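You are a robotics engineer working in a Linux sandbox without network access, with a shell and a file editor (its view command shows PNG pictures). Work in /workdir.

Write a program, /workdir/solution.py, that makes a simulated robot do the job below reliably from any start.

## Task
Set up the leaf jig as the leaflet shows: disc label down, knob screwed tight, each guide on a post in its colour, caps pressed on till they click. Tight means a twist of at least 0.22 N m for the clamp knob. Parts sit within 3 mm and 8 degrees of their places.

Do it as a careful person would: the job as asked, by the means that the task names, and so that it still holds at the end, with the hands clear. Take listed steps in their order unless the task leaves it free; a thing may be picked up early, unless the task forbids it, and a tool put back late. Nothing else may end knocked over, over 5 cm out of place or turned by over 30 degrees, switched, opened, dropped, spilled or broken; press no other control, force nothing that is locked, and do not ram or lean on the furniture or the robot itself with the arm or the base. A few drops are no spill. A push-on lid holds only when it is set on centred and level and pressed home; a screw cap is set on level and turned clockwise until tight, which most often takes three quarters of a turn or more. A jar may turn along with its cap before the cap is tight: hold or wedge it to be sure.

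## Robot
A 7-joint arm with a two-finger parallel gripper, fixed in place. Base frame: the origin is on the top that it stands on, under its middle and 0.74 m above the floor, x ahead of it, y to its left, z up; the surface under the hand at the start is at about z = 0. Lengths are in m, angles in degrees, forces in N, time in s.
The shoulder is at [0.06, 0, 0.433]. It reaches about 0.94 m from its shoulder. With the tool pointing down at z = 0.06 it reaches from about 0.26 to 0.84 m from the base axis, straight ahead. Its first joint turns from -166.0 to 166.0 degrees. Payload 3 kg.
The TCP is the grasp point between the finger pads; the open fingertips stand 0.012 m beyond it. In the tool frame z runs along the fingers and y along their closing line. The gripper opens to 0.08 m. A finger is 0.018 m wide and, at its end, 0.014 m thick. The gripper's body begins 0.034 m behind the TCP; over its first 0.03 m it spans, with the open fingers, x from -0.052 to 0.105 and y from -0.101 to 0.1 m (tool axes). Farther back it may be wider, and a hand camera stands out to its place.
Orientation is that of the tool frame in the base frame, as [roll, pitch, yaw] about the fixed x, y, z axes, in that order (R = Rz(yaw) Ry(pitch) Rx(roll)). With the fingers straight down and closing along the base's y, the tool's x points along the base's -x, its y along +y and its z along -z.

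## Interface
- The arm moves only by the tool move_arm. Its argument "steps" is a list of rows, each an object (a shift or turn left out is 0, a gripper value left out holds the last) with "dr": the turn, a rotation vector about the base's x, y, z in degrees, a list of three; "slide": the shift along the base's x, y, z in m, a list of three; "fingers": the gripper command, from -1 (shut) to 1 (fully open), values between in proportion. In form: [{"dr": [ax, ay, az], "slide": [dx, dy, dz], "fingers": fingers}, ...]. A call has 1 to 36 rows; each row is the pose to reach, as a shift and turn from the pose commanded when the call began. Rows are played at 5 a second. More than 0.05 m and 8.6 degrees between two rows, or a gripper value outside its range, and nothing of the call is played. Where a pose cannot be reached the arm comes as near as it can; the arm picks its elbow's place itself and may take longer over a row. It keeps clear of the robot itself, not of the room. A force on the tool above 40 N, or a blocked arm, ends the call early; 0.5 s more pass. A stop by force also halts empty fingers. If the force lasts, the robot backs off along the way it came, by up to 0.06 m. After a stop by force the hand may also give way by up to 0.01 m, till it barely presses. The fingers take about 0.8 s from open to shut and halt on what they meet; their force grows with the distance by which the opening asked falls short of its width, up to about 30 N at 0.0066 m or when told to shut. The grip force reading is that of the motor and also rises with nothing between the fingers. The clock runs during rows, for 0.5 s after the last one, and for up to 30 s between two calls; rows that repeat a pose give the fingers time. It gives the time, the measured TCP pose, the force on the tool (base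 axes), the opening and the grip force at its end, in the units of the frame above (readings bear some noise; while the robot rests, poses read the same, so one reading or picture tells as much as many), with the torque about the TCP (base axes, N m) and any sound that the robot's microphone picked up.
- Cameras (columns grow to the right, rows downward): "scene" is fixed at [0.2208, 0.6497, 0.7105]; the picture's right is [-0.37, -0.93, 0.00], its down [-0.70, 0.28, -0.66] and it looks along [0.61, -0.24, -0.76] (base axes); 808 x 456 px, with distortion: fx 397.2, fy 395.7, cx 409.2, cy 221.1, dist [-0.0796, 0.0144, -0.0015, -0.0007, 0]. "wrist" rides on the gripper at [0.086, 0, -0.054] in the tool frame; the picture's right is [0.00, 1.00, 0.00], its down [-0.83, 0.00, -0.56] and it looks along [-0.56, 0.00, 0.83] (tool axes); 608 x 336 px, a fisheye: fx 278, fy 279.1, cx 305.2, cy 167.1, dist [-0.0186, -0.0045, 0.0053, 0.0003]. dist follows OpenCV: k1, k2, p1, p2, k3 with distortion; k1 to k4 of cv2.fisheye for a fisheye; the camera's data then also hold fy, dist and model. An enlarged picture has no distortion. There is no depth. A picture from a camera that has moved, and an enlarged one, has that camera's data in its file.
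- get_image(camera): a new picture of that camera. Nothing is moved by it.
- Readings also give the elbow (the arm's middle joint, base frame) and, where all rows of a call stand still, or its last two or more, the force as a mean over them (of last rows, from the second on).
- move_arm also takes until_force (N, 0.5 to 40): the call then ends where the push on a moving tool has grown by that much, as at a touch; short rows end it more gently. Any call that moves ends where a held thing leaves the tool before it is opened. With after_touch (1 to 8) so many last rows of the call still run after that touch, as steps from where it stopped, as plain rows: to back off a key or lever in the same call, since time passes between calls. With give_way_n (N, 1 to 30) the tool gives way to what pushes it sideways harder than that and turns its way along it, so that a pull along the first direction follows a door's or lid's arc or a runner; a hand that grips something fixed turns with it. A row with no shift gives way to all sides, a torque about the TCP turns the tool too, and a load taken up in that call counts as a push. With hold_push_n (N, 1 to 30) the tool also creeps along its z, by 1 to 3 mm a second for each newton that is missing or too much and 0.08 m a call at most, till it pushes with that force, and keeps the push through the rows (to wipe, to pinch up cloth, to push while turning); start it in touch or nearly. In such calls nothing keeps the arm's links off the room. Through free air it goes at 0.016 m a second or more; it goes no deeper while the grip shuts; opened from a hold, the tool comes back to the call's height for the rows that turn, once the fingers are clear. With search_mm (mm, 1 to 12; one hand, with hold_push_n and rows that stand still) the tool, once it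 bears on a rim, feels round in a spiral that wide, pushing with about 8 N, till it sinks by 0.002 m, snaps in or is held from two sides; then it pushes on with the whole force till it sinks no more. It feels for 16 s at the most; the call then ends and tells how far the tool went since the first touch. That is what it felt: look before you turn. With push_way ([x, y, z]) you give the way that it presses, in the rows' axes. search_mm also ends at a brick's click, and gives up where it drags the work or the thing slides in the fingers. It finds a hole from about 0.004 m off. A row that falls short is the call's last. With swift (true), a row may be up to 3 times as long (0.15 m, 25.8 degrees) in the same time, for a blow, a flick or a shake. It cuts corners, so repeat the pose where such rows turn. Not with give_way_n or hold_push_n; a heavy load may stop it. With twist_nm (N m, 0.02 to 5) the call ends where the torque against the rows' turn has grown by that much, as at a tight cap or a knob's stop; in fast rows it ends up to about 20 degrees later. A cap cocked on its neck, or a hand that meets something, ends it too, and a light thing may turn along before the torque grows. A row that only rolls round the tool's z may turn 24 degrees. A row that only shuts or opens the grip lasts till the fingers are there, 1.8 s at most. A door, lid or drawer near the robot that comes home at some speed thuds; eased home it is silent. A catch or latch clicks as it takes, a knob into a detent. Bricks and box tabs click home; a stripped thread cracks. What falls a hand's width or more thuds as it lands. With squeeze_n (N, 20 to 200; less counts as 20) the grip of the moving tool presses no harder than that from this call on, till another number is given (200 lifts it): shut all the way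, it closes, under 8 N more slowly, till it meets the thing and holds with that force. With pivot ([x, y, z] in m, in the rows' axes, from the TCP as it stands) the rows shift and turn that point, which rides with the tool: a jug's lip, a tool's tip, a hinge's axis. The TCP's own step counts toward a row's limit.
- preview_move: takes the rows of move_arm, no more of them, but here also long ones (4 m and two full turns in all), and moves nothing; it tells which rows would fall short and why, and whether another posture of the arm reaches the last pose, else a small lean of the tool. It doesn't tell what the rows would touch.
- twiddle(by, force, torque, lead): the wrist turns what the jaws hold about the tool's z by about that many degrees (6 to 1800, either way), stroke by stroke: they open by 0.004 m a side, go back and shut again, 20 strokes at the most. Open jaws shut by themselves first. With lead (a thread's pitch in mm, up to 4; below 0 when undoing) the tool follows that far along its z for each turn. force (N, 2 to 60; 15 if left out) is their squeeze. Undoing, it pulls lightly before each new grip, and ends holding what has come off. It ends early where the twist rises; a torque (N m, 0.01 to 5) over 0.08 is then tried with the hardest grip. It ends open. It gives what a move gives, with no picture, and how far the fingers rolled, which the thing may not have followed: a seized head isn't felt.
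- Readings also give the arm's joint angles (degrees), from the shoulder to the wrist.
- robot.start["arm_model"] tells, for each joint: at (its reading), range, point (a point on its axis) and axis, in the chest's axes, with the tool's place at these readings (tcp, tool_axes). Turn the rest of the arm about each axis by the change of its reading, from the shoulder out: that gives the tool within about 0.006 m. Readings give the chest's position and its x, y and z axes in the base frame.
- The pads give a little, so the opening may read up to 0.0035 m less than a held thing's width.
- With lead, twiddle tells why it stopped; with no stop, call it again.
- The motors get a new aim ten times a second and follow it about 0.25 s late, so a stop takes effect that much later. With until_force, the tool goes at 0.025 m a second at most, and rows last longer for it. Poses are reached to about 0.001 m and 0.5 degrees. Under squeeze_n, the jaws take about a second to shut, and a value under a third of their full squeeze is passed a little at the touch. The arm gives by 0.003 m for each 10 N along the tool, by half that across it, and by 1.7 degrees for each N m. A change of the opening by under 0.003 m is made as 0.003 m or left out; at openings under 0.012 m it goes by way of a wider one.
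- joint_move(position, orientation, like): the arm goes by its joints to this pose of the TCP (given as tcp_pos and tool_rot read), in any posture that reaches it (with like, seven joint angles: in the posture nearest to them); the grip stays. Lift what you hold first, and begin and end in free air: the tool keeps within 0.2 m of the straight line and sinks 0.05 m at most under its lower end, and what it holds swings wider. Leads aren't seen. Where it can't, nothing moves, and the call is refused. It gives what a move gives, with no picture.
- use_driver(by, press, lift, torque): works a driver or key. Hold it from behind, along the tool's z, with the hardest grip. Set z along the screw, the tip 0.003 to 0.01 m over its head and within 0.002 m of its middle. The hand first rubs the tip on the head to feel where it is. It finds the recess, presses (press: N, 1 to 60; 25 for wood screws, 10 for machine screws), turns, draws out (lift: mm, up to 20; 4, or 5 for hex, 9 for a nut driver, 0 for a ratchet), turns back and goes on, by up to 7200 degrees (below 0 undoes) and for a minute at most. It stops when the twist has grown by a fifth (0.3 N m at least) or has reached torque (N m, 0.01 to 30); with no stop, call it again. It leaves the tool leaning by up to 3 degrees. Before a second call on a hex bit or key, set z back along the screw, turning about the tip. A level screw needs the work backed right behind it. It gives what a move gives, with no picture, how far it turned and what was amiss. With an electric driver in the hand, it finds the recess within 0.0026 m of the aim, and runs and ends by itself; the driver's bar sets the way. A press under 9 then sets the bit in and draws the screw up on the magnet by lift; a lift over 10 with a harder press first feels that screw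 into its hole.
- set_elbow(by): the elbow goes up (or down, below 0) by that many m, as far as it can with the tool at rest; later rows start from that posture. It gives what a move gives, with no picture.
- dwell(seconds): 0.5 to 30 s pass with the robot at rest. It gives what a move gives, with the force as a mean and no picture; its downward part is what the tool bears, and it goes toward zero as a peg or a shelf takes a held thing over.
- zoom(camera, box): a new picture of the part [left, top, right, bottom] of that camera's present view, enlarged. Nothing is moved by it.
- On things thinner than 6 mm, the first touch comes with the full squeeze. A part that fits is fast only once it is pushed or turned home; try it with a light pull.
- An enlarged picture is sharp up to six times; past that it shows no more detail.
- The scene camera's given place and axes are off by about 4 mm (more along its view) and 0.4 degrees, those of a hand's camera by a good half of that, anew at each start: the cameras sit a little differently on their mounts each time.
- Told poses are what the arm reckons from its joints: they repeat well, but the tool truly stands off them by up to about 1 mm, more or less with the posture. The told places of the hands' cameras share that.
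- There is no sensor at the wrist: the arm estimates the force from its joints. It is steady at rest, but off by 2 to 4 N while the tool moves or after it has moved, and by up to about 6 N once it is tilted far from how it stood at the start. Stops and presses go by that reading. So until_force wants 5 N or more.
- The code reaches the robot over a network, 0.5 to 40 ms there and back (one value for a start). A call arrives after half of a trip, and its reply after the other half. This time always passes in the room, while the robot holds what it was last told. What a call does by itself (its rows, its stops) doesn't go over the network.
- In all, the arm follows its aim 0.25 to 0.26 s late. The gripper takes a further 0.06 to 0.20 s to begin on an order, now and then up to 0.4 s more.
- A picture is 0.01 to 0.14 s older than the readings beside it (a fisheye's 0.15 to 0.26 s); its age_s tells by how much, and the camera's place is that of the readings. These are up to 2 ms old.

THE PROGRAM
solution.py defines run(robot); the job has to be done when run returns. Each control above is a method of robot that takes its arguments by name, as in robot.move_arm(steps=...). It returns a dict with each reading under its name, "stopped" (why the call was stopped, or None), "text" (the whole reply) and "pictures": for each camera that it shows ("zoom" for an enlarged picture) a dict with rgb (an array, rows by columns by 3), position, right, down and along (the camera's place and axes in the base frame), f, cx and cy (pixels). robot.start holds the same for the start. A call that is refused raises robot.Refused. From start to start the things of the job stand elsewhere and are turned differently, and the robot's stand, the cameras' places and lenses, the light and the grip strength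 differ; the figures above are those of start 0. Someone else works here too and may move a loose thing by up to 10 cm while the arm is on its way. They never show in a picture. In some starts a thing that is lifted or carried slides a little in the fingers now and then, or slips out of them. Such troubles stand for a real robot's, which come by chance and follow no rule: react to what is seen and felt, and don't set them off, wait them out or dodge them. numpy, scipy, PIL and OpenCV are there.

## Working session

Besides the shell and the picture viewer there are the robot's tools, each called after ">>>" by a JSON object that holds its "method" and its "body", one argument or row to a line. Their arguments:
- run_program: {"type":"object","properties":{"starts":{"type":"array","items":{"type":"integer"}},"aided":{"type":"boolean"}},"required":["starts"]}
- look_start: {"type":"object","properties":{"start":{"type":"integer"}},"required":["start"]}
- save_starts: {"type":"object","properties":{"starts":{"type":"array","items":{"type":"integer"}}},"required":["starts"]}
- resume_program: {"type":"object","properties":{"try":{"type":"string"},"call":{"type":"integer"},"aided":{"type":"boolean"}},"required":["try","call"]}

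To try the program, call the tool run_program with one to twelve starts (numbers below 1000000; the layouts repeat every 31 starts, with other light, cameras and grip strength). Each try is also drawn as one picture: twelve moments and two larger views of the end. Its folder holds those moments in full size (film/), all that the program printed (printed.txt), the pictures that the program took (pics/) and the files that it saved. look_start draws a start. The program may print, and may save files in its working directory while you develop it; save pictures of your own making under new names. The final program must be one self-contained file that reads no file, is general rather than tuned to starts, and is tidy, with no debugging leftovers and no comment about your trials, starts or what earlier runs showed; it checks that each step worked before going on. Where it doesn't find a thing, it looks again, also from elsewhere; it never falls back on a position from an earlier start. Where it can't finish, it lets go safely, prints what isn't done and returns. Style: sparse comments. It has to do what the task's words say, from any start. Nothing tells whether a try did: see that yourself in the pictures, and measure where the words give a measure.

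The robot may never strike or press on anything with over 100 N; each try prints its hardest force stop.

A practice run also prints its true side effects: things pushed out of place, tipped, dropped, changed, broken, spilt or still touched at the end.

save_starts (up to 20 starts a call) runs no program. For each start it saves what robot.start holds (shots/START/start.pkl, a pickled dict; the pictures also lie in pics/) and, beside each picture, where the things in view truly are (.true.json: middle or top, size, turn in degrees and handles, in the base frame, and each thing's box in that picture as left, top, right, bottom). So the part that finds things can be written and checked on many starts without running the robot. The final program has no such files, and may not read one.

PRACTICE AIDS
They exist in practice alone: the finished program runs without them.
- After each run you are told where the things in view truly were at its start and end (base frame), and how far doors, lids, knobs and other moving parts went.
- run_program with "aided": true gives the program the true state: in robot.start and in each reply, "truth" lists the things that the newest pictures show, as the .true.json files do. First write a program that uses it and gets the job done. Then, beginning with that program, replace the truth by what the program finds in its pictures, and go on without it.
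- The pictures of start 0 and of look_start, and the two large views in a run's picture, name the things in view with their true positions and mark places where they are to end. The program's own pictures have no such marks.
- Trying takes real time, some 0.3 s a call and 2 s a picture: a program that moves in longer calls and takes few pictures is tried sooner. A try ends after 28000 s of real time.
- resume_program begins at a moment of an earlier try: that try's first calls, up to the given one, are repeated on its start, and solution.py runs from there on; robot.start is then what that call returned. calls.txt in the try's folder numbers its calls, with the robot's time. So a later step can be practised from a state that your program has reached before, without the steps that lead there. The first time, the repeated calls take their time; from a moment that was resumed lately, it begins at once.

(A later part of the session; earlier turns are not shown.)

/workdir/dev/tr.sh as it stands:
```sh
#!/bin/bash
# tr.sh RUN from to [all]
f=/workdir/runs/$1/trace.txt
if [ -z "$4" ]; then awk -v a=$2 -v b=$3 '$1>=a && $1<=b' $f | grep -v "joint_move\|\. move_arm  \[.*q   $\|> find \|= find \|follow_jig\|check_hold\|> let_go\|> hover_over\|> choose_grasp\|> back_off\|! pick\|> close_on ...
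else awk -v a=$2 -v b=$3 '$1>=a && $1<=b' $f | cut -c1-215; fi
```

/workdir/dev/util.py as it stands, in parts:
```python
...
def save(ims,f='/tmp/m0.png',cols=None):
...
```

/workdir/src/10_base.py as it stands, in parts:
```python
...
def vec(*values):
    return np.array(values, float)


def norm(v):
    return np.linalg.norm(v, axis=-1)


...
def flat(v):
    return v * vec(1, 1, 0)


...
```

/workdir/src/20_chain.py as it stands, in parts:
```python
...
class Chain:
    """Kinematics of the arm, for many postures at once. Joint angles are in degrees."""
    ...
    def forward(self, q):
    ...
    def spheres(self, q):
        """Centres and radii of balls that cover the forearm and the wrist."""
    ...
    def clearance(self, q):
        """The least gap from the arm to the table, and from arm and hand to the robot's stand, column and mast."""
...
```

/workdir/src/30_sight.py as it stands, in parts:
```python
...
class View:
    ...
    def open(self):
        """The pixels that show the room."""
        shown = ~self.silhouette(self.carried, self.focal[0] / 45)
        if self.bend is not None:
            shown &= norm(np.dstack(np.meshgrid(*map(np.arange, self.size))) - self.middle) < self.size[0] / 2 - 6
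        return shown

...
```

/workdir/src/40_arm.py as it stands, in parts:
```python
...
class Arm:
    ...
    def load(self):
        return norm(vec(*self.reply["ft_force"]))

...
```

```bash
cd /workdir/dev; grep -n "place_disc\|not seen" ../runs/028_start105/trace.txt | head; awk '/> place_disc/{f=1} f{print} /! finish/{exit}' ../runs/028_start105/trace.txt | cut -c1-200
```

```text
64:  91 > place_disc
96: 117 ! finish Trouble('not seen in place: disc label down on the hub')
  91 > place_disc
  91  > check_disc_hold
  93  = check_disc_hold 0.0004 0.0s
  93  > disc_approach <[ 0.   0.  54.9] tilt 90.0@90 x@90.0>
  93  = disc_approach [0.8041,<[522.7 212.8  74.8] tilt 120.0@-45 x@-135.2>,[ 49.  45.  -9. 122. -82.  54.  73.]] 0.0s
  94  . move_arm  [757.2 281.8 179.7] F [0.8 0.6 0.8] w 0.0006 32.0 q   
  95  . joint_move  [629.3 250.9 230.1] F [ 1.  -0.8 -0.2] w 0.0006 31.9 q [ 35  34  -4 103 -38  60  17]  
  96  . joint_move  [522.2 213.3 180.1] F [ 1.5 -0.1 -1.2] w 0.0006 31.5 q [ 49  28  -9 130 -79  57  64]  
  97  . move_arm  [522.8 212.1 134.9] F [ 1.1 -0.4  0.3] w 0.0006 32.1 q   
  99     fit Fit(<[554.5 179.9   0.3] tilt 0.0@129 x@89.8> s=1.00 sup=229) moved [-0.6 -0.3  0. ] [-0.  -0.  -0.1]
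  99  = follow_jig 0.0006 0.0s
  99  > check_disc_hold
 101  = check_disc_hold 0.0000 0.0s
 102  . move_arm  [522.2 212.5  99.2] F [ 1.5 -0.3 -0.3] w 0.0006 32.2 q   
 103  . move_arm {'until_force': 7} [522.3 212.   74.7] F [ 1.7 -0.1  1.9] w 0.0006 32.0 q   
 103  > check_disc_hold
 105  = check_disc_hold 0.0003 0.0s
 106  . move_arm  [522.4 212.   74.8] F [1.7 0.  2.2] w 0.0296 0.1 q   
 107  . move_arm  [522.5 212.9  74.7] F [1.5 0.2 1.8] w 0.0546 0.1 q   
 108  . move_arm  [522.5 212.4  74.7] F [ 1.1 -0.6  0.9] w 0.08 0.1 q   
 109  . move_arm  [501.2 233.6  74.6] F [-0.5 -0.7  0.4] w 0.08 0.1 q   
 110  . move_arm  [500.3 233.7 154.7] F [ 2.2 -0.5  0.4] w 0.08 0.0 q   
 110 > finish
 110  > height_over disc label down on the hub
 111   . joint_move  [525.9 227.1 189.7] F [-0.1  0.1 -0.5] w 0.08 0.2 q [ 26  20   0 134   0  27  85]  
 114   . joint_move  [543.5 176.8 189.7] F [ 0.  -0.5 -0.3] w 0.08 0.0 q [ 18  19   2 134  -1  27   4]  
 115   . joint_move  [556.3 124.3 189.8] F [ 1.7  1.  -0.2] w 0.08 0.1 q [ 13  19   1 135   0  26 -77]  
 117      fit Fit(<[555.1 180.    0.3] tilt 0.0@34 x@89.8> s=0.74 sup=200) moved [ 0.6  0.1 -0. ] [0.  0.  0.1]
 117   = follow_jig 0.0005 0.1s
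 117     fit Fit(<[553.7 180.4  36. ] tilt 3.6@-44 x@85.4> s=0.08 sup=-267) moved [-1.4  0.3 -1. ] [ 2.4  2.7 -4.4]
 117     fit Fit(<[554.8 178.7  44.8] tilt 2.1@-36 x@91.4> s=0.09 sup=-270) moved [-0.3 -1.4  2.8] [1.2 1.7 1.6]
 117     fit Fit(<[555.9 178.5  49.1] tilt 1.2@-26 x@87.4> s=0.10 sup=-253) moved [ 0.8 -1.6  2.1] [ 0.5  1.1 -2.5]
 117 ! finish Trouble('not seen in place: disc label down on the hub')
```

```bash
cd /workdir; ls runs/028_start105/pics | sed -n 1,200p | grep -v json | tr '\n' ' ' | cut -c1-1500; sed -n 100,120p runs/028_start105/calls.txt | cut -c1-150
```

```text
000_scene.png 000_wrist.png 006_wrist.png 009_wrist.png 013_wrist.png 016_wrist.png 020_wrist.png 023_wrist.png 028_wrist.png 032_wrist.png 035_wrist.png 039_wrist.png 042_wrist.png 046_wrist.png 052_zoom.png 056_zoom.png 062_zoom.png 066_zoom.png 072_zoom.png 079_zoom.png 084_wrist.png 086_zoom.png 090_wrist.png 092_zoom.png 095_wrist.png 098_zoom.png 1002_wrist.png 1005_wrist.png 1008_wrist.png 1011_wrist.png 1014_wrist.png 1016_zoom.png 1022_wrist.png 1024_zoom.png 1030_wrist.png 1032_zoom.png 1035_wrist.png 1037_zoom.png 1041_wrist.png 1043_zoom.png 1046_wrist.png 1048_zoom.png 104_zoom.png 1052_wrist.png 1054_zoom.png 1059_wrist.png 1061_zoom.png 1067_wrist.png 1069_zoom.png 1076_wrist.png 1079_wrist.png 1082_wrist.png 1085_wrist.png 1088_wrist.png 1091_wrist.png 1095_wrist.png 1098_wrist.png 1101_wrist.png 1104_wrist.png 1107_wrist.png 1110_wrist.png 1114_wrist.png 1116_zoom.png 1119_wrist.png 1121_zoom.png 1128_wrist.png 112_zoom.png 1130_zoom.png 1135_wrist.png 1137_zoom.png 1143_wrist.png 1145_zoom.png 1148_wrist.png 1150_zoom.png 1153_wrist.png 1155_zoom.png 1158_wrist.png 1160_zoom.png 1163_wrist.png 1165_zoom.png 119_wrist.png 121_zoom.png 126_zoom.png 136_zoom.png 140_zoom.png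 146_wrist.png 149_wrist.png 153_wrist.png 156_wrist.png 159_wrist.png 163_wrist.png 167_wrist.png 171_wrist.png 174_wrist.png 177_wrist.png 180_wrist.png 184_wrist.png 188_wrist.png 190_zoom.png 197_wrist.png 
100 126.3 s dwell
101 126.3 s zoom
102 127.4 s move_arm
103 129.6 s move_arm
104 130.6 s dwell
105 130.6 s zoom
106 132.4 s move_arm
107 134.9 s move_arm
108 136.4 s move_arm
109 138.6 s move_arm
110 140.5 s move_arm
111 143.1 s joint_move
112 144.2 s dwell
113 144.2 s zoom
114 146.8 s joint_move
115 149.5 s joint_move
116 150.5 s dwell
117 150.5 s zoom
118 151.9 s dwell
119 153.8 s move_arm
120 156.0 s joint_move
```

```bash
cd /workdir; python3 - <<'EOF'
from PIL import Image
d='runs/028_start105/pics/'
ims=[Image.open(d+n).convert('RGB') for n in ('119_wrist.png','126_zoom.png','136_zoom.png','140_zoom.png')]
W=Image.new('RGB',(1400,1100))
W.paste(ims[0].resize((700,387)),(0,0))
for im,p in zip(ims[1:],[(700,0),(0,450),(700,450)]):
    s=440 if p==(700,0) else 650
    W.paste(im.resize((s,s)),p)
W.save('/tmp/m0.png')
EOF
```

```text
(no output)
```

View /tmp/m0.png

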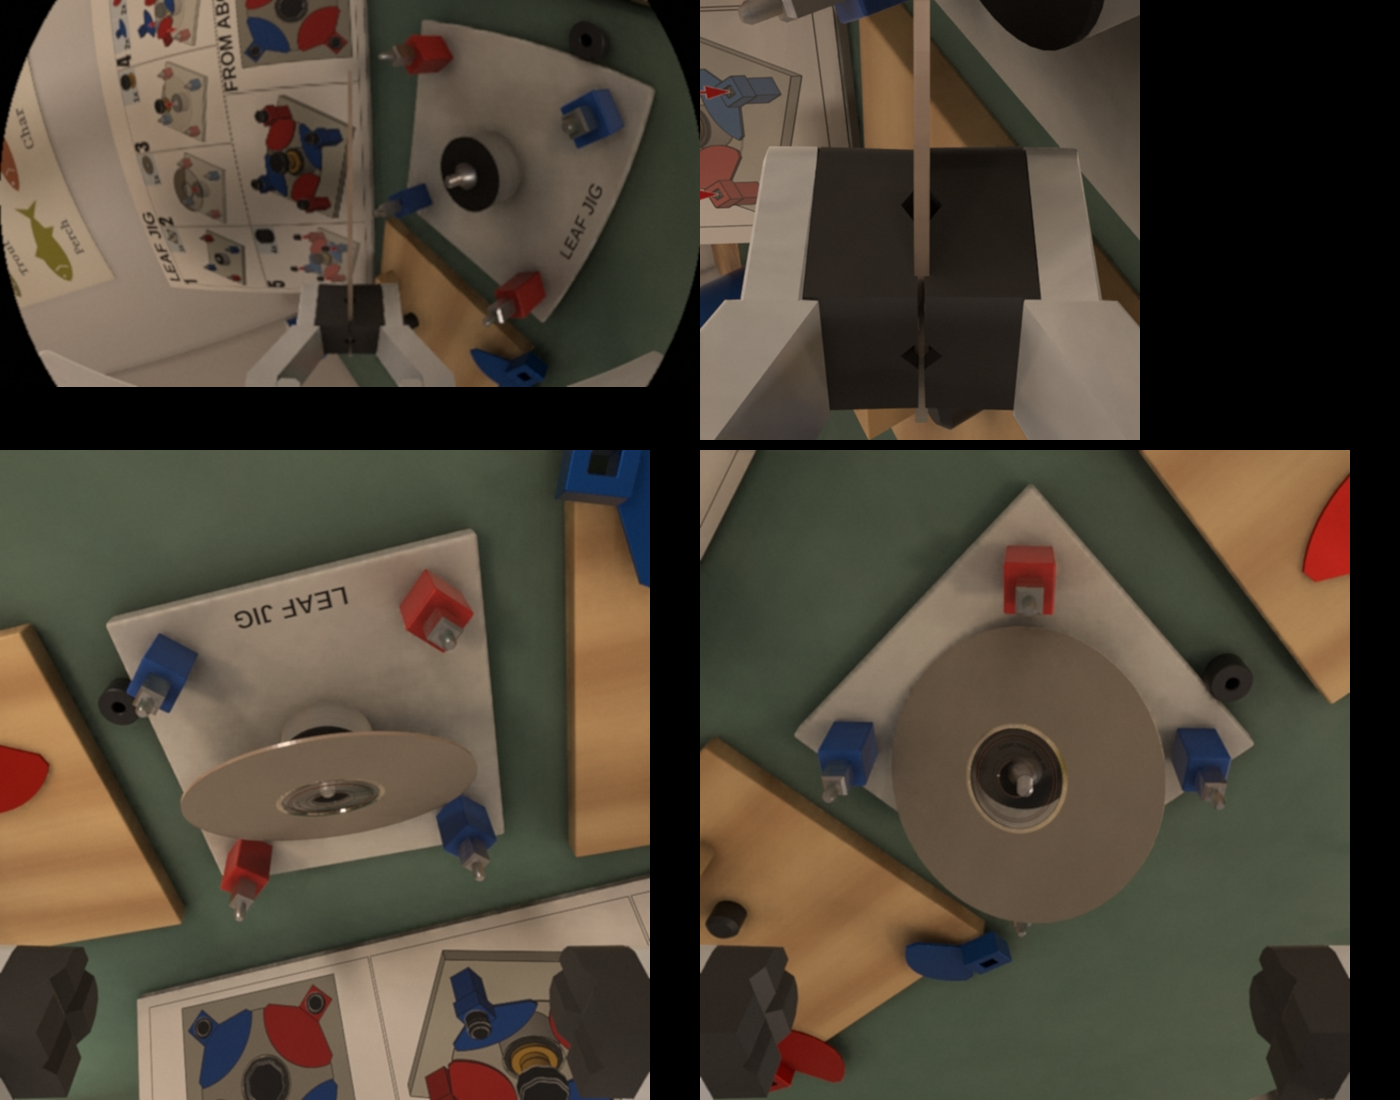

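```bash
cd /workdir/dev; python3 - <<'EOF'
import pickle,numpy as np
r=pickle.load(open('../runs/028_start104/replies.pkl','rb'))
s=r[0]; print({k:s[k] for k in ('tcp_pos','tool_rot','joint angles','elbow','chest position')}); print(s['pictures']['scene']['position'])
for n,k,a in r[1:9]:
    if n=='joint_move': print(n,np.round(k['position'],3),np.round(k['orientation']),np.round(k['like']),a if isinstance(a,str) else '')
    else: print(n,a['tcp_pos'],a['tool_rot'],a['joint angles'],a['elbow'])
EOF
./tr.sh 028_start114 0 2000 | grep -n "!\|> pick\|> lower\|= plan\|set_down\|> drag\|truth" | sed -n '1,400p' | awk 'NR>38' | cut -c1-210 | head -120
```

```text
{'tcp_pos': [-0.0935, 0.3226, 0.2716], 'tool_rot': [180.0, 0.0, -179.9], 'joint angles': [47.4, -48.0, 76.5, 158.2, 60.4, 56.2, 73.1], 'elbow': [-0.149, -0.109, 0.6592], 'chest position': [0.0, 0.0001, 0.4332]}
[0.3992 0.5001 0.5505]
move_arm [-0.0929, 0.3225, 0.3402] [180.0, 0.1, -179.9] [51.7, -55.7, 64.1, 155.6, 52.9, 68.6, 75.2] [-0.1471, -0.1429, 0.6408]
joint_move [0.265 0.379 0.407] [-180.    1. -156.] [ 15. -27.  45. 142.  21.  59.  21.] it found no way there; nothing moved
move_arm [-0.0415, 0.3551, 0.3597] [-179.7, -0.3, -174.7] [29.3, -75.7, 67.5, 150.0, 63.6, 88.8, 51.5] [-0.2379, -0.0798, 0.5419]
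move_arm [-0.0403, 0.3561, 0.3597] [-179.7, -0.3, -174.7] [29.1, -75.6, 67.6, 150.0, 63.6, 88.7, 51.3] [-0.238, -0.0779, 0.5419]
move_arm [-0.0403, 0.356, 0.3597] [-179.7, -0.3, -174.7] [29.1, -75.6, 67.6, 150.0, 63.6, 88.7, 51.3] [-0.238, -0.0779, 0.5419]
dwell [-0.0403, 0.356, 0.3597] [-179.7, -0.3, -174.7] [29.1, -75.6, 67.6, 150.0, 63.6, 88.7, 51.4] [-0.238, -0.0779, 0.5419]
joint_move [0.145 0.233 0.461] [ 179.    2. -129.] [ 36. -69.  25. 161.  25.  84.  -6.] it found no way there; nothing moved
move_arm [-0.0277, 0.3505, 0.3726] [179.8, 0.4, -171.4] [25.1, -84.4, 65.4, 150.0, 65.6, 96.7, 43.8] [-0.2541, -0.064, 0.498]
254: 461  = plan [Grasp(<[321.9 719.6  26.5] tilt 179.7@155 x@178.0> open 32 inhand <[-0.   0.  15.5] tilt 180.0@-90 x@100.0> cost 0.10),[70. 72.  0. 57.  0. 51. 72.]] 1.3s
260: 473 > lower [cap on red post 1,cap on blue post 1,cap on red post 2,cap on blue post 2]
274: 490 > pick cap
279: 507     truth black post cap [ 1.1 -0.2 -0.2] 0
281: 507   = plan_grasps [36] 0.9s
282: 507  = plan [Grasp(<[346.   91.3  13.8] tilt 179.4@81 x@88.2> open 32 inhand <[ 3.5  0.  14.2] tilt 180.0@46 x@60.0> cost 1.00),[ 11.  32.   9. 164.  15. -16.  96.]] 1.0s
288: 521 > lower [cap on blue post 1,cap on red post 2,cap on blue post 2]
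302: 539 > pick cap
307: 556     truth black post cap [ 0.9 -0.  -0.1] 180
309: 556   = plan_grasps [14] 0.8s
310: 556  = plan [Grasp(<[256.   74.2  17.1] tilt 142.5@-115 x@-114.7> open 32 inhand <[-1.6 -0.   2.4] tilt 37.4@180 x@144.0> cost 14.60),[ 43.  29. -11. 159. -31.  28.  -1.]] 0.9s
315: 569 > pick cap
320: 586     truth black post cap [-0.3 -0.1 -2.1] 88
322: 586   = plan_grasps [] 0.7s
323: 586   = plan_drags [] 1.1s
324: 586  ! plan Trouble('there is no clear way to the cap')
325: 587 > pick cap
330: 605     truth black post cap [ 1.7  0.6 -2.5] 88
332: 605   = plan_grasps [58] 0.8s
333: 605  = plan [Grasp(<[297.1 759.   15. ] tilt 172.5@81 x@80.5> open 32 inhand <[-10.7   0.    7.8] tilt 86.6@0 x@-90.0> cost 9.90),[  70.   77.    4.   50.   -3.   45. -187.]] 0.9s
339: 619 > set_down
342: 631 > pick cap
347: 648     truth black post cap [ 0.9  0.  -1.2] 88
349: 648   = plan_grasps [152] 0.9s
350: 648  = plan [Grasp(<[ 79.  491.9  15.7] tilt 165.0@92 x@-88.0> open 32 inhand <[-6.9  0.  10.3] tilt 107.0@-0 x@-90.0> cost 6.83),[ 85.  40.   2. 139.  -1. -14.  -5.]] 1.0s
356: 661 > set_down
359: 671 > pick cap
364: 688     truth black post cap [ 0.3  1.  -0.4] 0
366: 688   = plan_grasps [432] 1.3s
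367: 688  = plan [Grasp(<[-18.7 490.9  13.7] tilt 179.6@75 x@79.0> open 32 inhand <[ 0.   0.  14.3] tilt 180.0@60 x@90.0> cost 0.00),[  99.   38.   -0.  132.   -0.   10. -160.]] 1.4s
373: 700 > lower [cap on red post 2,cap on blue post 2]
374: 702  ! hover_over Trouble("the arm didn't get there (the held thing left the tool; the commanded pose is now the measured one)")
375: 702 ! lower Trouble("the arm didn't get there (the held thing left the tool; the commanded pose is now the measured one)")
376: 704 > pick cap
385: 738     truth black post cap [18.5  4.1 -1.3] 128
387: 738   = plan_grasps [432] 1.5s
388: 738  = plan [Grasp(<[ 47.5 614.3  15.7] tilt 178.8@-94 x@71.9> open 32 inhand <[ 0.  -0.  14.2] tilt 180.0@-180 x@80.0> cost 0.00),[  91.   48.    0.  106.    0.   27. -161.]] 1.6s
394: 750 > lower [cap on red post 2,cap on blue post 2]
412: 760 ! lower Trouble("the cap didn't go on")
413: 762 > lower [cap on red post 2,cap on blue post 2]
422: 771 ! lower Trouble("the cap didn't go on")
423: 773 > set_down
426: 781 > pick cap
431: 800     truth black post cap [ 1.2  0.7 -0.1] 180
433: 800   = plan_grasps [389] 1.3s
434: 800  = plan [Grasp(<[ 76.1 493.7  15.8] tilt 157.5@-136 x@44.0> open 32 inhand <[0.7 0.  1.5] tilt 23.0@-0 x@-52.3> cost 12.56),[  78.   41.    7.  120.   16.   38. -154.]] 1.4s
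449: 813 > set_down
452: 823 > pick cap
457: 842     truth black post cap [ 0.3  0.8 -1.5] 88
459: 842   = plan_grasps [142] 1.0s
460: 842  = plan [Grasp(<[ -6.7 413.6  15.5] tilt 165.0@88 x@-91.7> open 32 inhand <[-6.9 -0.  10.3] tilt 107.2@0 x@-90.0> cost 6.52),[108.  38.  -8. 151.  -2. -24.  17.]] 1.1s
466: 854 > set_down
469: 864 > pick cap
474: 881     truth black post cap [ 0.7  0.  -0.2] 0
476: 881   = plan_grasps [419] 1.2s
477: 881  = plan [Grasp(<[ 81.7 497.   13.8] tilt 179.8@20 x@54.4> open 32 inhand <[ 0.   0.  14.3] tilt 180.0@90 x@-40.0> cost 0.00),[  88.   38.   -0.  132.   -0.   10. -147.]] 1.3s
483: 893 > lower [cap on red post 2,cap on blue post 2]
506: 910 > pick cap
519: 961     truth black post cap [ 0.5 -0.  -2.5] 0
528: 999     truth black post cap [-0.1 -0.2 -1.3] 88
530: 999   = plan_grasps [] 0.6s
531: 999   = plan_drags [] 1.0s
532: 999  ! plan Trouble('there is no clear way to the cap')
533:1000 > pick cap
550:1067     truth black post cap [ 0.  -0.1 -1.6] 88
552:1067   = plan_grasps [] 0.6s
553:1067   = plan_drags [] 1.0s
554:1067  ! plan Trouble('there is no clear way to the cap')
555:1068 > pick cap
560:1086     truth black post cap [ 1.2 -0.2 -0.6] 0
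576:1161  ! find Trouble('no cap was found')
577:1162 > pick cap
582:1179     truth black post cap [-0.2 -0.5 -1.5] 88
584:1179   = plan_grasps [] 0.7s
585:1179   = plan_drags [] 1.2s
586:1179  ! plan Trouble('there is no clear way to the cap')
587:1180 > pick cap
596:1216     truth black post cap [-0.1 -0.5 -1.7] 88
598:1216   = plan_grasps [] 0.6s
599:1216   = plan_drags [] 1.1s
600:1216  ! plan Trouble('there is no clear way to the cap')
601:1217 > pick cap
614:1268     truth black post cap [-0.  -0.1 -1.5] 88
616:1268   = plan_grasps [] 0.7s
617:1268   = plan_drags [] 1.2s
618:1268  ! plan Trouble('there is no clear way to the cap')
619:1269 > pick cap
636:1339     truth black post cap [ 0.  -0.2 -2. ] 88
638:1339   = plan_grasps [] 0.7s
639:1339   = plan_drags [] 1.1s
640:1339  ! plan Trouble('there is no clear way to the cap')
```

View /workdir/runs/028_start104/film.png

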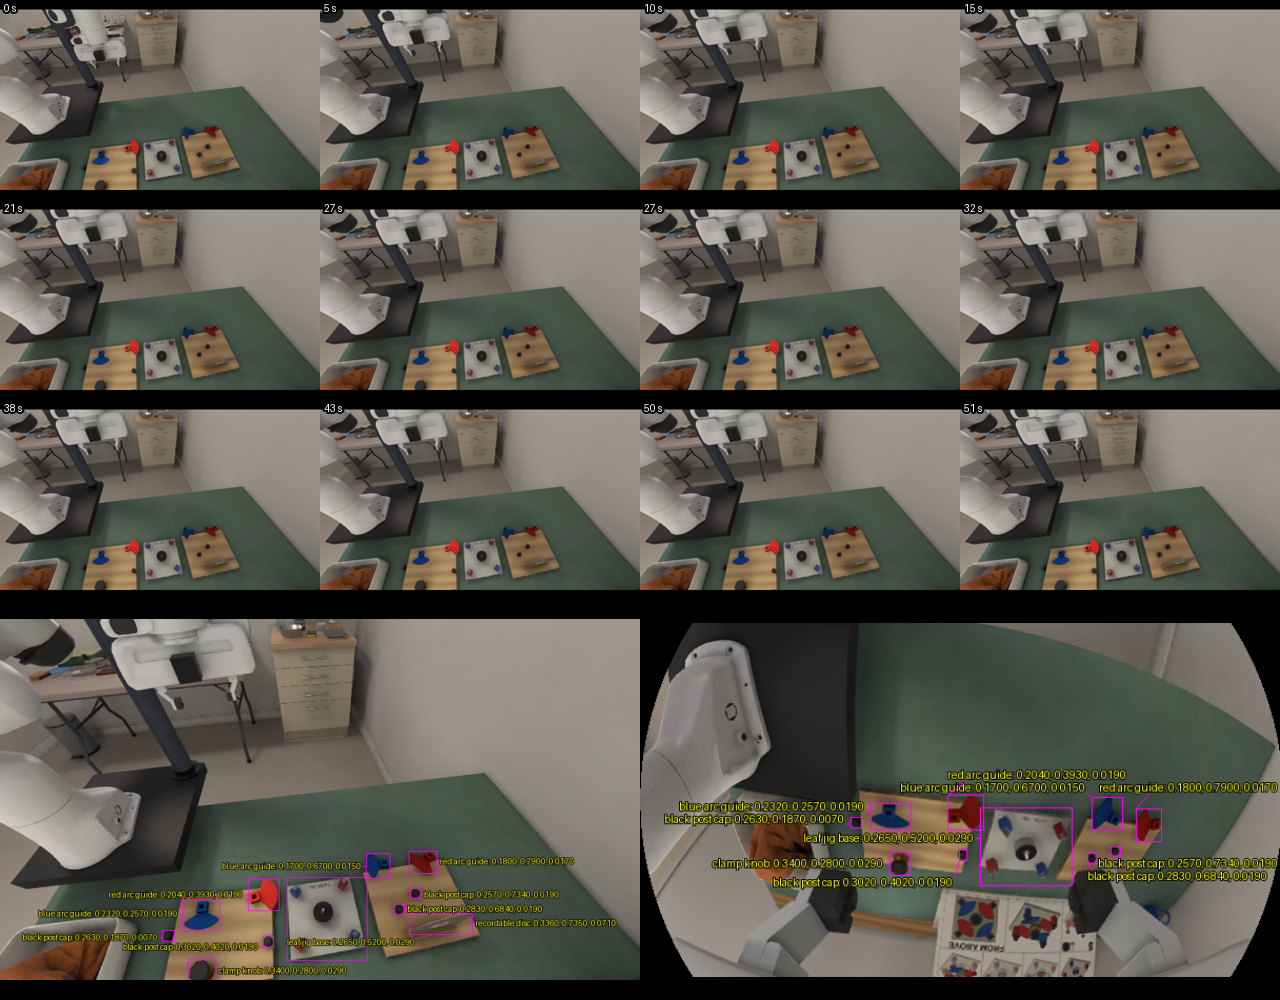

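```bash
cd /workdir; python3 - <<'EOF'
import pickle,glob,numpy as np
seen={}
for f in glob.glob('runs/*/replies.pkl'):
    try: s=pickle.load(open(f,'rb'))[0]
    except Exception as e: continue
    n=int(f.split('start')[1].split('/')[0].split('_')[0])
    if isinstance(s,dict) and 'tcp_pos' in s and s.get('t',0)==0: seen[n]=(s['tcp_pos'],s['joint angles'],s['elbow'])
for n,(p,q,e) in sorted(seen.items(), key=lambda i:i[1][0][0])[:22]: print(n,n%31,np.round(p,3),np.round(q).astype(int),np.round(e,2))
print(len(seen))
EOF
cat > solution.py <<'EOF'
import numpy as np
def run(robot):
    def show(tag, r): print(tag, r['tcp_pos'], np.round(r['joint angles']).astype(int), np.round(r['elbow'],2), r['stopped'], [v for k,v in r.items() if 'reach' in k])
    def jm(tag):
        try: show(tag, robot.joint_move(position=[0.265,0.379,0.407], orientation=[180,1,-156], like=[15,-27,45,142,21,59,21])); return True
        except robot.Refused as e: print(tag, e)
    show('start', robot.start)
    show('up', robot.move_arm(steps=[{'slide':[0,0,0.0685*k/3]} for k in (1,2,3,3)]))
    if jm('after up'): return
    try: show('elbow', robot.set_elbow(by=0.2))
    except robot.Refused as e: print(e)
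    if jm('after elbow'): return
    for i in range(4):
        show('out', robot.move_arm(steps=[{'slide':[0.05*0.45*k/2,0.05*0.89*k/2,0]} for k in (1,2,2)]))
        if jm('after out'): return
EOF
```

```text
104 11 [-0.094  0.323  0.272] [ 47 -48  76 158  60  56  73] [-0.15 -0.11  0.66]
103 10 [-0.088  0.458  0.252] [126   7 -18 141   4  32 105] [0.01 0.11 0.74]
38 7 [-0.071  0.405  0.349] [ 73 -18  35 147  14  48  98] [ 0.01 -0.01  0.76]
10 10 [0.034 0.384 0.348] [ 66 -24  29 154  16  48  82] [-0.   -0.04  0.75]
21 21 [0.067 0.546 0.323] [ 92   8  -2 126   0  46  89] [0.06 0.12 0.74]
13 13 [0.068 0.553 0.302] [ 97  11  -8 125   2  44  88] [0.05 0.14 0.73]
117 24 [0.078 0.372 0.311] [ 71 -20  17 159   9  40  81] [ 0.03 -0.02  0.76]
106 13 [0.126 0.398 0.248] [ 78  -4   3 156   0  28  80] [0.07 0.06 0.75]
60 29 [0.133 0.412 0.253] [ 78  -2   2 153   0  30  80] [0.07 0.07 0.75]
114 21 [0.166 0.496 0.33 ] [ 76   1   1 134   0  45  78] [0.08 0.09 0.75]
113 20 [0.177 0.452 0.308] [ 74  -3   2 142   0  41  75] [0.08 0.06 0.75]
111 18 [0.188 0.394 0.352] [ 70 -17   2 150   1  47  71] [ 0.05 -0.01  0.76]
115 22 [0.203 0.346 0.33 ] [ 66 -22   2 158   1  44  67] [ 0.04 -0.04  0.76]
20 20 [0.21  0.375 0.264] [ 65  -7   3 155   1  31  68] [0.08 0.04 0.76]
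105 12 [0.214 0.355 0.339] [ 65 -20   2 155   1  45  66] [ 0.04 -0.03  0.76]
11 11 [0.255 0.38  0.248] [ 61  -1   2 151   0  29  63] [0.1  0.07 0.75]
25 25 [0.296 0.385 0.295] [ 56  -4   3 146   0  38  58] [0.09 0.05 0.75]
30 30 [0.302 0.38  0.329] [ 56  -8   2 144   0  44  57] [0.08 0.03 0.76]
121 28 [0.318 0.367 0.279] [ 54  -2   1 147   0  35  55] [0.1  0.06 0.75]
29 29 [0.328 0.409 0.347] [ 56  -4   1 136   0  47  57] [0.09 0.05 0.75]
23 23 [0.349 0.331 0.303] [ 45  -7   4 148   1  39  48] [0.09 0.04 0.76]
16 16 [0.355 0.331 0.244] [ 48   2   0 148   0  29  48] [0.12 0.07 0.74]
57
```

>>> {"method": "run_program", "body": {
  "starts": [104],
  "aided": true
}}

```text
start 104: the program ran to its end; ended at 7 s after 12 calls; force stops 0; side effects: none; picture: runs/029_start104/film.png
truly, at the start (base frame, m): leaf jig base middle [0.265, 0.52, 0.029], turned -90.0 degrees; recordable disc middle [0.336, 0.735, 0.071], turned 90.0 degrees; red arc guide middle [0.18, 0.79, 0.017], turned 103.0 degrees; blue arc guide middle [0.17, 0.67, 0.015], turned 78.0 degrees; red arc guide middle [0.204, 0.393, 0.019], turned -78.0 degrees; blue arc guide middle [0.232, 0.257, 0.019], turned -180.0 degrees; black post cap middle [0.257, 0.734, 0.019], turned 20.0 degrees; black post cap middle [0.283, 0.684, 0.019], turned -58.0 degrees; black post cap middle [0.302, 0.402, 0.019], turned -6.0 degrees; black post cap middle [0.263, 0.187, 0.007], turned -17.0 degrees; clamp knob middle [0.34, 0.28, 0.029], turned 92.0 degrees
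truly, at the end (base frame, m): leaf jig base middle [0.265, 0.52, 0.029], turned -90.0 degrees; recordable disc middle [0.336, 0.735, 0.071], turned 90.0 degrees; red arc guide middle [0.18, 0.79, 0.017], turned 103.0 degrees; blue arc guide middle [0.17, 0.67, 0.015], turned 78.0 degrees; red arc guide middle [0.204, 0.393, 0.019], turned -78.0 degrees; blue arc guide middle [0.232, 0.257, 0.019], turned -180.0 degrees; black post cap middle [0.257, 0.734, 0.019], turned 20.0 degrees; black post cap middle [0.283, 0.684, 0.019], turned -58.0 degrees; black post cap middle [0.302, 0.402, 0.019], turned -6.0 degrees; black post cap middle [0.263, 0.187, 0.007], turned -17.0 degrees; clamp knob middle [0.34, 0.28, 0.029], turned 92.0 degrees
start [-0.0935, 0.3226, 0.2716] [ 47 -48  76 158  60  56  73] [-0.15 -0.11  0.66] None []
up [-0.0929, 0.3225, 0.3405] [ 52 -56  64 156  53  69  75] [-0.15 -0.14  0.64] None []
after up it found no way there; nothing moved
elbow [-0.0928, 0.3226, 0.3404] [ 52 -56  64 156  53  69  75] [-0.15 -0.14  0.64] None ['row 1']
after elbow it found no way there; nothing moved
out [-0.0706, 0.3672, 0.3401] [ 34 -63  71 149  60  76  65] [-0.21 -0.09  0.6 ] None []
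after out it found no way there; nothing moved
out [-0.0571, 0.3936, 0.3399] [ 21 -82  73 144  72  93  56] [-0.26 -0.04  0.5 ] None ["row 2 (row 2: the arm would meet the robot's body; short by 0.02 m and 0.0 degrees)"]
after out it found no way there; nothing moved
out [-0.0572, 0.3934, 0.3401] [ 21 -82  73 144  72  93  56] [-0.26 -0.04  0.5 ] None ["row 1 (row 1: the arm would meet the robot's body; short by 0.025 m and 0.0 degrees)"]
after out it found no way there; nothing moved
out [-0.0572, 0.3934, 0.3401] [ 21 -82  73 144  72  93  56] [-0.26 -0.04  0.5 ] None ["row 1 (row 1: the arm would meet the robot's body; short by 0.025 m and 0.0 degrees)"]
after out it found no way there; nothing moved
```

```bash
cd /workdir; ls runs/029_start104/film; python3 - <<'EOF'
from PIL import Image
import glob
fs=sorted(glob.glob('runs/029_start104/film/*'))
a=Image.open('runs/029_start104/pics/000_scene.png').convert('RGB'); b=Image.open(fs[-3]).convert('RGB'); c=Image.open('runs/029_start104/pics/000_wrist.png').convert('RGB')
W=Image.new('RGB',(1616,912)); W.paste(a,(0,0)); W.paste(b.resize((808,456)),(808,0)); W.paste(c.resize((808,446)),(0,456)); W.paste(Image.open('start0/pics/000_scene.png').convert('RGB'),(808,456)); W.save('/tmp/m0.png')
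EOF
```

```text
00_0s.png
01_0s.png
02_0s.png
03_5s.png
04_5s.png
05_5s.png
06_5s.png
07_5s.png
08_5s.png
09_7s.png
10_7s.png
11_7s.png
```

View /tmp/m0.png

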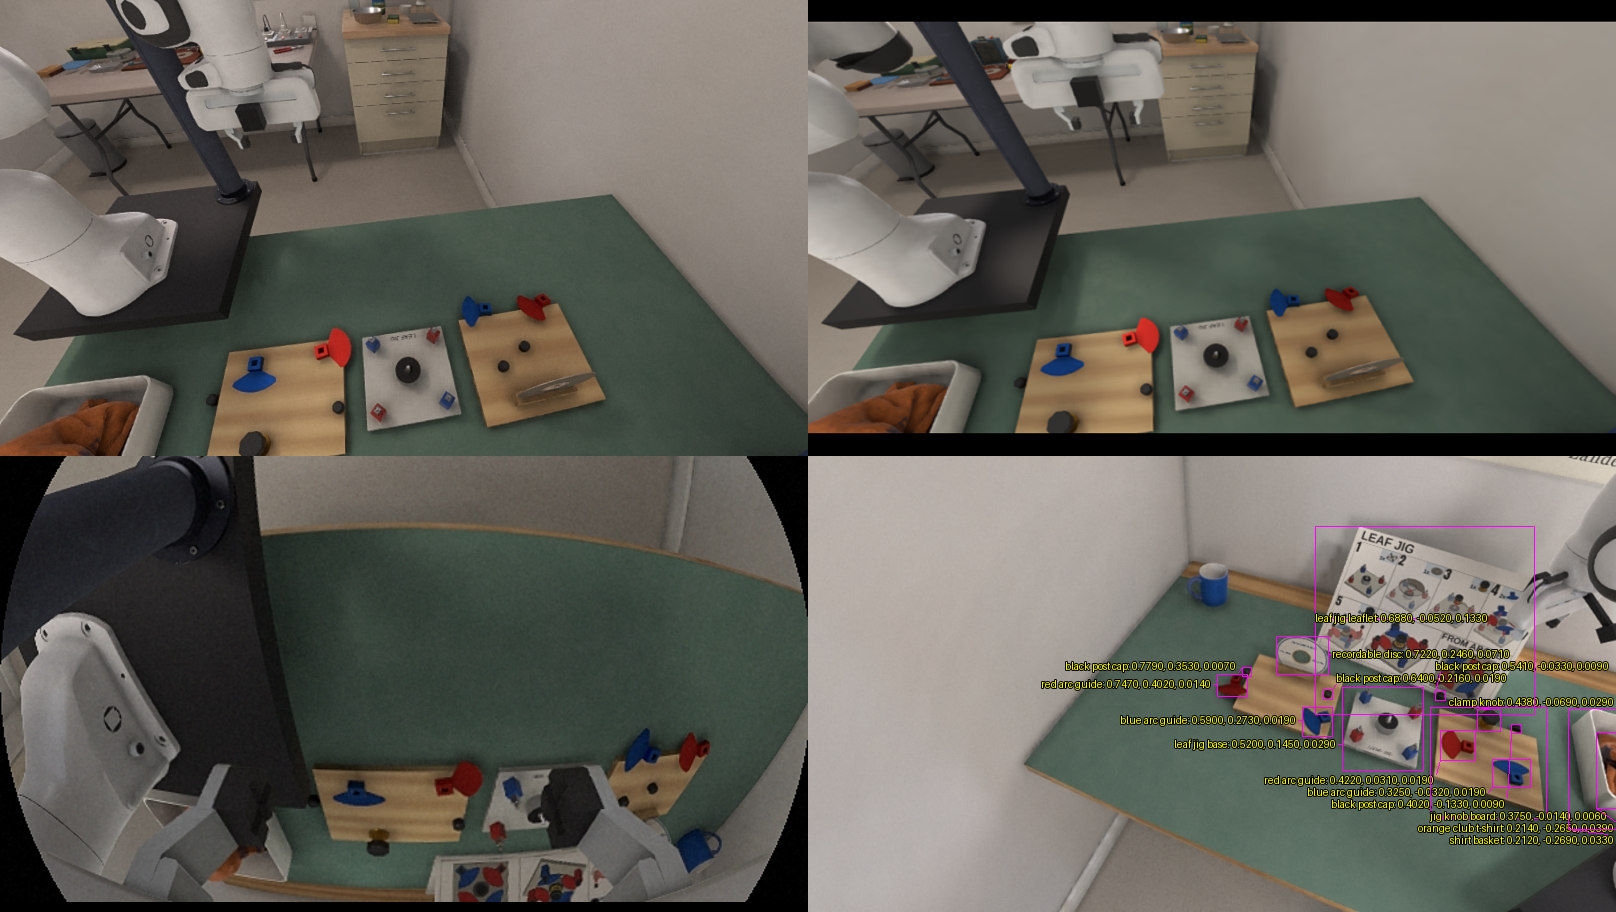

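```bash
cd /workdir; cat > solution.py <<'EOF'
import numpy as np
def run(robot):
    def show(tag, r): print(tag, r['tcp_pos'], np.round(r['joint angles']).astype(int), np.round(r['elbow'],2), r['stopped'], [v for k,v in r.items() if 'reach' in k])
    def jm(tag, p, o, like=None):
        try: show(tag, robot.joint_move(position=p, orientation=o, **({'like':like} if like else {}))); return True
        except robot.Refused as e: print(tag, e)
    for d in ([0.2,0,0],[0.2,0.1,0],[0,0.2,0],[0.1,0,-0.05],[0.3,0.1,0.07],[-0.05,0.2,0]):
        r=robot.preview_move(steps=[{'slide':d}]); print(d, r['text'][:250].replace('\n',' | '))
    if jm('direct', [0.265,0.379,0.407],[180,1,-156],[15,-27,45,142,21,59,21]): return
    if jm('direct nolike', [0.265,0.379,0.407],[180,1,-156]): return
    if jm('direct normal', [0.2,0.45,0.33],[180,0,180],[72,0,0,140,0,45,72]): return
    if jm('out normal', [-0.05,0.5,0.3],[180,0,180],[100,0,0,140,0,45,100]): return
    for i in range(5):
        show('out', robot.move_arm(steps=[{'slide':[0.05*k/2,0,0]} for k in (1,2,2)]))
        if jm('direct', [0.265,0.379,0.407],[180,1,-156],[15,-27,45,142,21,59,21]): return
EOF
```

```text
(no output)
```

>>> {"method": "run_program", "body": {
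  "starts": [104],
  "aided": true
}}

```text
start 104: the program ran to its end; ended at 5 s after 20 calls; force stops 0; side effects: none; picture: runs/030_start104/film.png
truly, at the start (base frame, m): leaf jig base middle [0.265, 0.52, 0.029], turned -90.0 degrees; recordable disc middle [0.336, 0.735, 0.071], turned 90.0 degrees; red arc guide middle [0.18, 0.79, 0.017], turned 103.0 degrees; blue arc guide middle [0.17, 0.67, 0.015], turned 78.0 degrees; red arc guide middle [0.204, 0.393, 0.019], turned -78.0 degrees; blue arc guide middle [0.232, 0.257, 0.019], turned -180.0 degrees; black post cap middle [0.257, 0.734, 0.019], turned 20.0 degrees; black post cap middle [0.283, 0.684, 0.019], turned -58.0 degrees; black post cap middle [0.302, 0.402, 0.019], turned -6.0 degrees; black post cap middle [0.263, 0.187, 0.007], turned -17.0 degrees; clamp knob middle [0.34, 0.28, 0.029], turned 92.0 degrees
truly, at the end (base frame, m): leaf jig base middle [0.265, 0.52, 0.029], turned -90.0 degrees; recordable disc middle [0.336, 0.735, 0.071], turned 90.0 degrees; red arc guide middle [0.18, 0.79, 0.017], turned 103.0 degrees; blue arc guide middle [0.17, 0.67, 0.015], turned 78.0 degrees; red arc guide middle [0.204, 0.393, 0.019], turned -78.0 degrees; blue arc guide middle [0.232, 0.257, 0.019], turned -180.0 degrees; black post cap middle [0.257, 0.734, 0.019], turned 20.0 degrees; black post cap middle [0.283, 0.684, 0.019], turned -58.0 degrees; black post cap middle [0.302, 0.402, 0.019], turned -6.0 degrees; black post cap middle [0.263, 0.187, 0.007], turned -17.0 degrees; clamp knob middle [0.34, 0.28, 0.029], turned 92.0 degrees; jig knob board middle [0.275, 0.305, 0.006], turned -90.0 degrees
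[0.2, 0, 0] would fall short: row 1 (row 1: the arm would meet the robot's body; short by 0.122 m and 0.0 degrees; another posture of the arm reaches the last pose)
[0.2, 0.1, 0] would fall short: row 1 (row 1: the arm would meet the robot's body; short by 0.155 m and 0.0 degrees; another posture of the arm reaches the last pose)
[0, 0.2, 0] every row is in reach
[0.1, 0, -0.05] would fall short: row 1 (row 1: the arm would meet the robot's body; short by 0.023 m and 0.0 degrees; another posture of the arm reaches the last pose)
[0.3, 0.1, 0.07] would fall short: row 1 (row 1: the arm would meet the robot's body; short by 0.253 m and 0.0 degrees; another posture of the arm reaches the last pose)
[-0.05, 0.2, 0] every row is in reach
direct it found no way there; nothing moved
direct nolike it found no way there; nothing moved
direct normal it found no way there; nothing moved
out normal it found no way there; nothing moved
out [-0.0433, 0.3228, 0.2714] [ 40 -60  77 160  68  66  61] [-0.19 -0.11  0.61] None []
direct it found no way there; nothing moved
out [-0.015, 0.3228, 0.2717] [ 32 -81  80 160  78  84  52] [-0.24 -0.1   0.5 ] None ["row 2 (row 2: the arm would meet the robot's body; short by 0.022 m and 0.0 degrees)"]
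direct it found no way there; nothing moved
out [-0.0152, 0.3227, 0.2716] [ 32 -81  80 160  78  84  52] [-0.24 -0.1   0.5 ] None ["row 1 (row 1: the arm would meet the robot's body; short by 0.025 m and 0.0 degrees)"]
direct it found no way there; nothing moved
out [-0.0152, 0.3227, 0.2716] [ 32 -81  80 160  78  84  52] [-0.24 -0.1   0.5 ] None ["row 1 (row 1: the arm would meet the robot's body; short by 0.025 m and 0.0 degrees)"]
direct it found no way there; nothing moved
out [-0.0152, 0.3227, 0.2716] [ 32 -81  80 160  78  84  52] [-0.24 -0.1   0.5 ] None ["row 1 (row 1: the arm would meet the robot's body; short by 0.025 m and 0.0 degrees)"]
direct it found no way there; nothing moved
```

```bash
cd /workdir; cat src/10_base.py src/15_shapes.py src/20_chain.py > /tmp/k.py; cat >> /tmp/k.py <<'EOF'
import pickle
np.set_printoptions(suppress=True,precision=3,linewidth=200)
s=pickle.load(open('runs/028_start104/replies.pkl','rb'))[0]
c=s['pictures']['scene']; R=np.column_stack([c['right'],c['down'],c['along']])
K=np.array([[c['f'],0,c['cx']],[0,c['fy'],c['cy']],[0,0,1]])
def ray(u,v):
    p=cv2.undistortPoints(np.array([[[u,v]]],float),K,np.array(c['dist']))[0,0]; return R@np.append(p,1)
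P=np.array(c['position'])
for uv in [(233,190),(260,183),(222,305)]:
    r=ray(*uv); print(uv,P+r*(0.1-P[2])/r[2])
r=ray(128,20); 
for z in (0.3,0.35,0.4,0.45): print(P+r*(z-P[2])/r[2])
ch=Chain(s)
for q in ([47,-48,76,158,60,56,73],[32,-81,80,160,78,84,52],[21,-82,73,144,72,93,56]):
    p,Rr,pts,ax=ch.forward(np.array(q,float)); print(q,pts[0][[1,3,4,5,6]], ch.clearance(np.array([q],float)))
EOF
python3 /tmp/k.py
```

```text
(233, 190) [-0.171  0.157  0.1  ]
(260, 183) [-0.187  0.219  0.1  ]
(222, 305) [0.139 0.215 0.1  ]
[-1.149 -0.471  0.3  ]
[-0.84  -0.277  0.35 ]
[-0.531 -0.083  0.4  ]
[-0.222  0.111  0.45 ]
[47, -48, 76, 158, 60, 56, 73] [[ 0.06   0.     0.433]
 [-0.15  -0.107  0.659]
 [-0.117  0.241  0.482]
 [-0.117  0.241  0.482]
 [-0.091  0.326  0.375]] [-0.065]
[32, -81, 80, 160, 78, 84, 52] [[ 0.06   0.     0.433]
 [-0.246 -0.095  0.497]
 [-0.072  0.256  0.481]
 [-0.072  0.256  0.481]
 [-0.017  0.327  0.375]] [-0.051]
[21, -82, 73, 144, 72, 93, 56] [[ 0.06   0.     0.433]
 [-0.257 -0.037  0.501]
 [-0.104  0.321  0.549]
 [-0.104  0.321  0.549]
 [-0.055  0.394  0.443]] [-0.047]
```

```bash
cd /workdir; cat > solution.py <<'EOF'
import numpy as np, itertools
def run(robot):
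    p=np.array(robot.start['tcp_pos']); goal=np.array([0.265,0.379,0.407])-p
    for z in (-0.1,0,0.15,0.3,0.45):
        out=[]
        for xy in ([0,0],[0,0.1],[0,0.2],[0,0.35],[-0.1,0.1],[-0.1,0.25]):
            d=np.array([*xy,z])
            r=robot.preview_move(steps=[{'slide':d.tolist()},{'slide':(d+[0.3,0,0]).tolist()},{'slide':goal.tolist()}])
            t=r.get('would fall short')
            out.append('OK' if not t else str(t)[:16].replace('row ',''))
        print(z,out)
EOF
```

```text
(no output)
```

>>> {"method": "run_program", "body": {
  "starts": [104],
  "aided": true
}}

```text
start 104: the program ran to its end; ended at 0 s after 30 calls; force stops 0; side effects: none; picture: runs/031_start104/film.png
truly, at the start (base frame, m): leaf jig base middle [0.265, 0.52, 0.029], turned -90.0 degrees; recordable disc middle [0.336, 0.735, 0.071], turned 90.0 degrees; red arc guide middle [0.18, 0.79, 0.017], turned 103.0 degrees; blue arc guide middle [0.17, 0.67, 0.015], turned 78.0 degrees; red arc guide middle [0.204, 0.393, 0.019], turned -78.0 degrees; blue arc guide middle [0.232, 0.257, 0.019], turned -180.0 degrees; black post cap middle [0.257, 0.734, 0.019], turned 20.0 degrees; black post cap middle [0.283, 0.684, 0.019], turned -58.0 degrees; black post cap middle [0.302, 0.402, 0.019], turned -6.0 degrees; black post cap middle [0.263, 0.187, 0.007], turned -17.0 degrees; clamp knob middle [0.34, 0.28, 0.029], turned 92.0 degrees
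truly, at the end (base frame, m): leaf jig base middle [0.265, 0.52, 0.029], turned -90.0 degrees; recordable disc middle [0.336, 0.735, 0.071], turned 90.0 degrees; red arc guide middle [0.18, 0.79, 0.017], turned 103.0 degrees; blue arc guide middle [0.17, 0.67, 0.015], turned 78.0 degrees; red arc guide middle [0.204, 0.393, 0.019], turned -78.0 degrees; blue arc guide middle [0.232, 0.257, 0.019], turned -180.0 degrees; black post cap middle [0.257, 0.734, 0.019], turned 20.0 degrees; black post cap middle [0.283, 0.684, 0.019], turned -58.0 degrees; black post cap middle [0.302, 0.402, 0.019], turned -6.0 degrees; black post cap middle [0.263, 0.187, 0.007], turned -17.0 degrees; clamp knob middle [0.34, 0.28, 0.029], turned 92.0 degrees
-0.1 ['2, 3 (2:', '2, 3 (2:', '2, 3 (2:', '1, 2, 3 (row', '2, 3 (2:', '2, 3 (2:']
0 ['2, 3 (2:', '2, 3 (2:', '2, 3 (2:', '1, 2, 3 (row', '2, 3 (2:', '2, 3 (2:']
0.15 ['2, 3 (2:', '2, 3 (2:', '2, 3 (2:', '1, 2, 3 (row', '2, 3 (2:', '2, 3 (2:']
0.3 ['2, 3 (2:', '1, 2, 3 (row', '1, 2, 3 (row', '1, 2, 3 (row', '2, 3 (2:', '1, 2, 3 (row']
0.45 ['1, 2, 3 (row', '1, 2, 3 (row', '1, 2, 3 (row', '1, 2, 3 (row', '1, 2, 3 (row', '1, 2, 3 (row']
```

```bash
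cd /workdir; cat src/10_base.py src/15_shapes.py src/20_chain.py > /tmp/k.py; cat >> /tmp/k.py <<'EOF'
import pickle
np.set_printoptions(suppress=True,precision=3,linewidth=200)
s=pickle.load(open('runs/028_start104/replies.pkl','rb'))[0]
ch=Chain(s)
for q in ([47,-48,76,158,60,56,73],[40,-60,77,160,68,66,61],[32,-81,80,160,78,84,52],[21,-82,73,144,72,93,56]):
    c,r=ch.spheres(np.array([q],float)); print(q); print(np.column_stack([c[0],r,norm(flat(c[0]-vec(-0.171,0.157,0)))])[:6])
EOF
python3 /tmp/k.py
cat > solution.py <<'EOF'
import numpy as np, itertools
def run(robot):
    r=robot.move_arm(steps=[{'slide':[0,0.2*k/6,0.05*k/6]} for k in (1,2,3,4,5,6,6)]); print(r['tcp_pos'],r['joint angles'])
    robot.get_image(camera='scene')
    r=robot.move_arm(steps=[{'dr':[0,0,90*k/12]} for k in list(range(1,13))+[12]]); print(r['tcp_pos'],r['joint angles'],r['text'][-300:])
    robot.get_image(camera='wrist')
    r=robot.move_arm(steps=[{'dr':[-40*k/6,0,0]} for k in list(range(1,7))+[6,6]]); print(r['tcp_pos'],r['joint angles'],r['text'][-300:])
    robot.get_image(camera='wrist'); robot.get_image(camera='scene')
EOF
```

```text
[47, -48, 76, 158, 60, 56, 73]
[[-0.15  -0.107  0.659  0.09   0.265]
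 [-0.19   0.002  0.647  0.07   0.156]
 [-0.195  0.091  0.592  0.06   0.07 ]
 [-0.208  0.182  0.537  0.045  0.045]
 [-0.184  0.262  0.482  0.06   0.106]
 [-0.117  0.241  0.482  0.055  0.1  ]]
[40, -60, 77, 160, 68, 66, 61]
[[-0.194 -0.108  0.607  0.09   0.266]
 [-0.218  0.007  0.603  0.07   0.157]
 [-0.2    0.102  0.563  0.06   0.063]
 [-0.192  0.201  0.523  0.045  0.049]
 [-0.148  0.282  0.483  0.06   0.127]
 [-0.086  0.248  0.482  0.055  0.124]]
[32, -81, 80, 160, 78, 84, 52]
[[-0.246 -0.095  0.497  0.09   0.263]
 [-0.256  0.021  0.507  0.07   0.16 ]
 [-0.218  0.118  0.499  0.06   0.061]
 [-0.188  0.221  0.49   0.045  0.067]
 [-0.126  0.3    0.481  0.06   0.149]
 [-0.072  0.256  0.481  0.055  0.141]]
[21, -82, 73, 144, 72, 93, 56]
[[-0.257 -0.037  0.501  0.09   0.213]
 [-0.275  0.075  0.532  0.07   0.132]
 [-0.243  0.174  0.538  0.06   0.074]
 [-0.219  0.279  0.544  0.045  0.131]
 [-0.162  0.361  0.55   0.06   0.204]
 [-0.104  0.321  0.549  0.055  0.177]]
```

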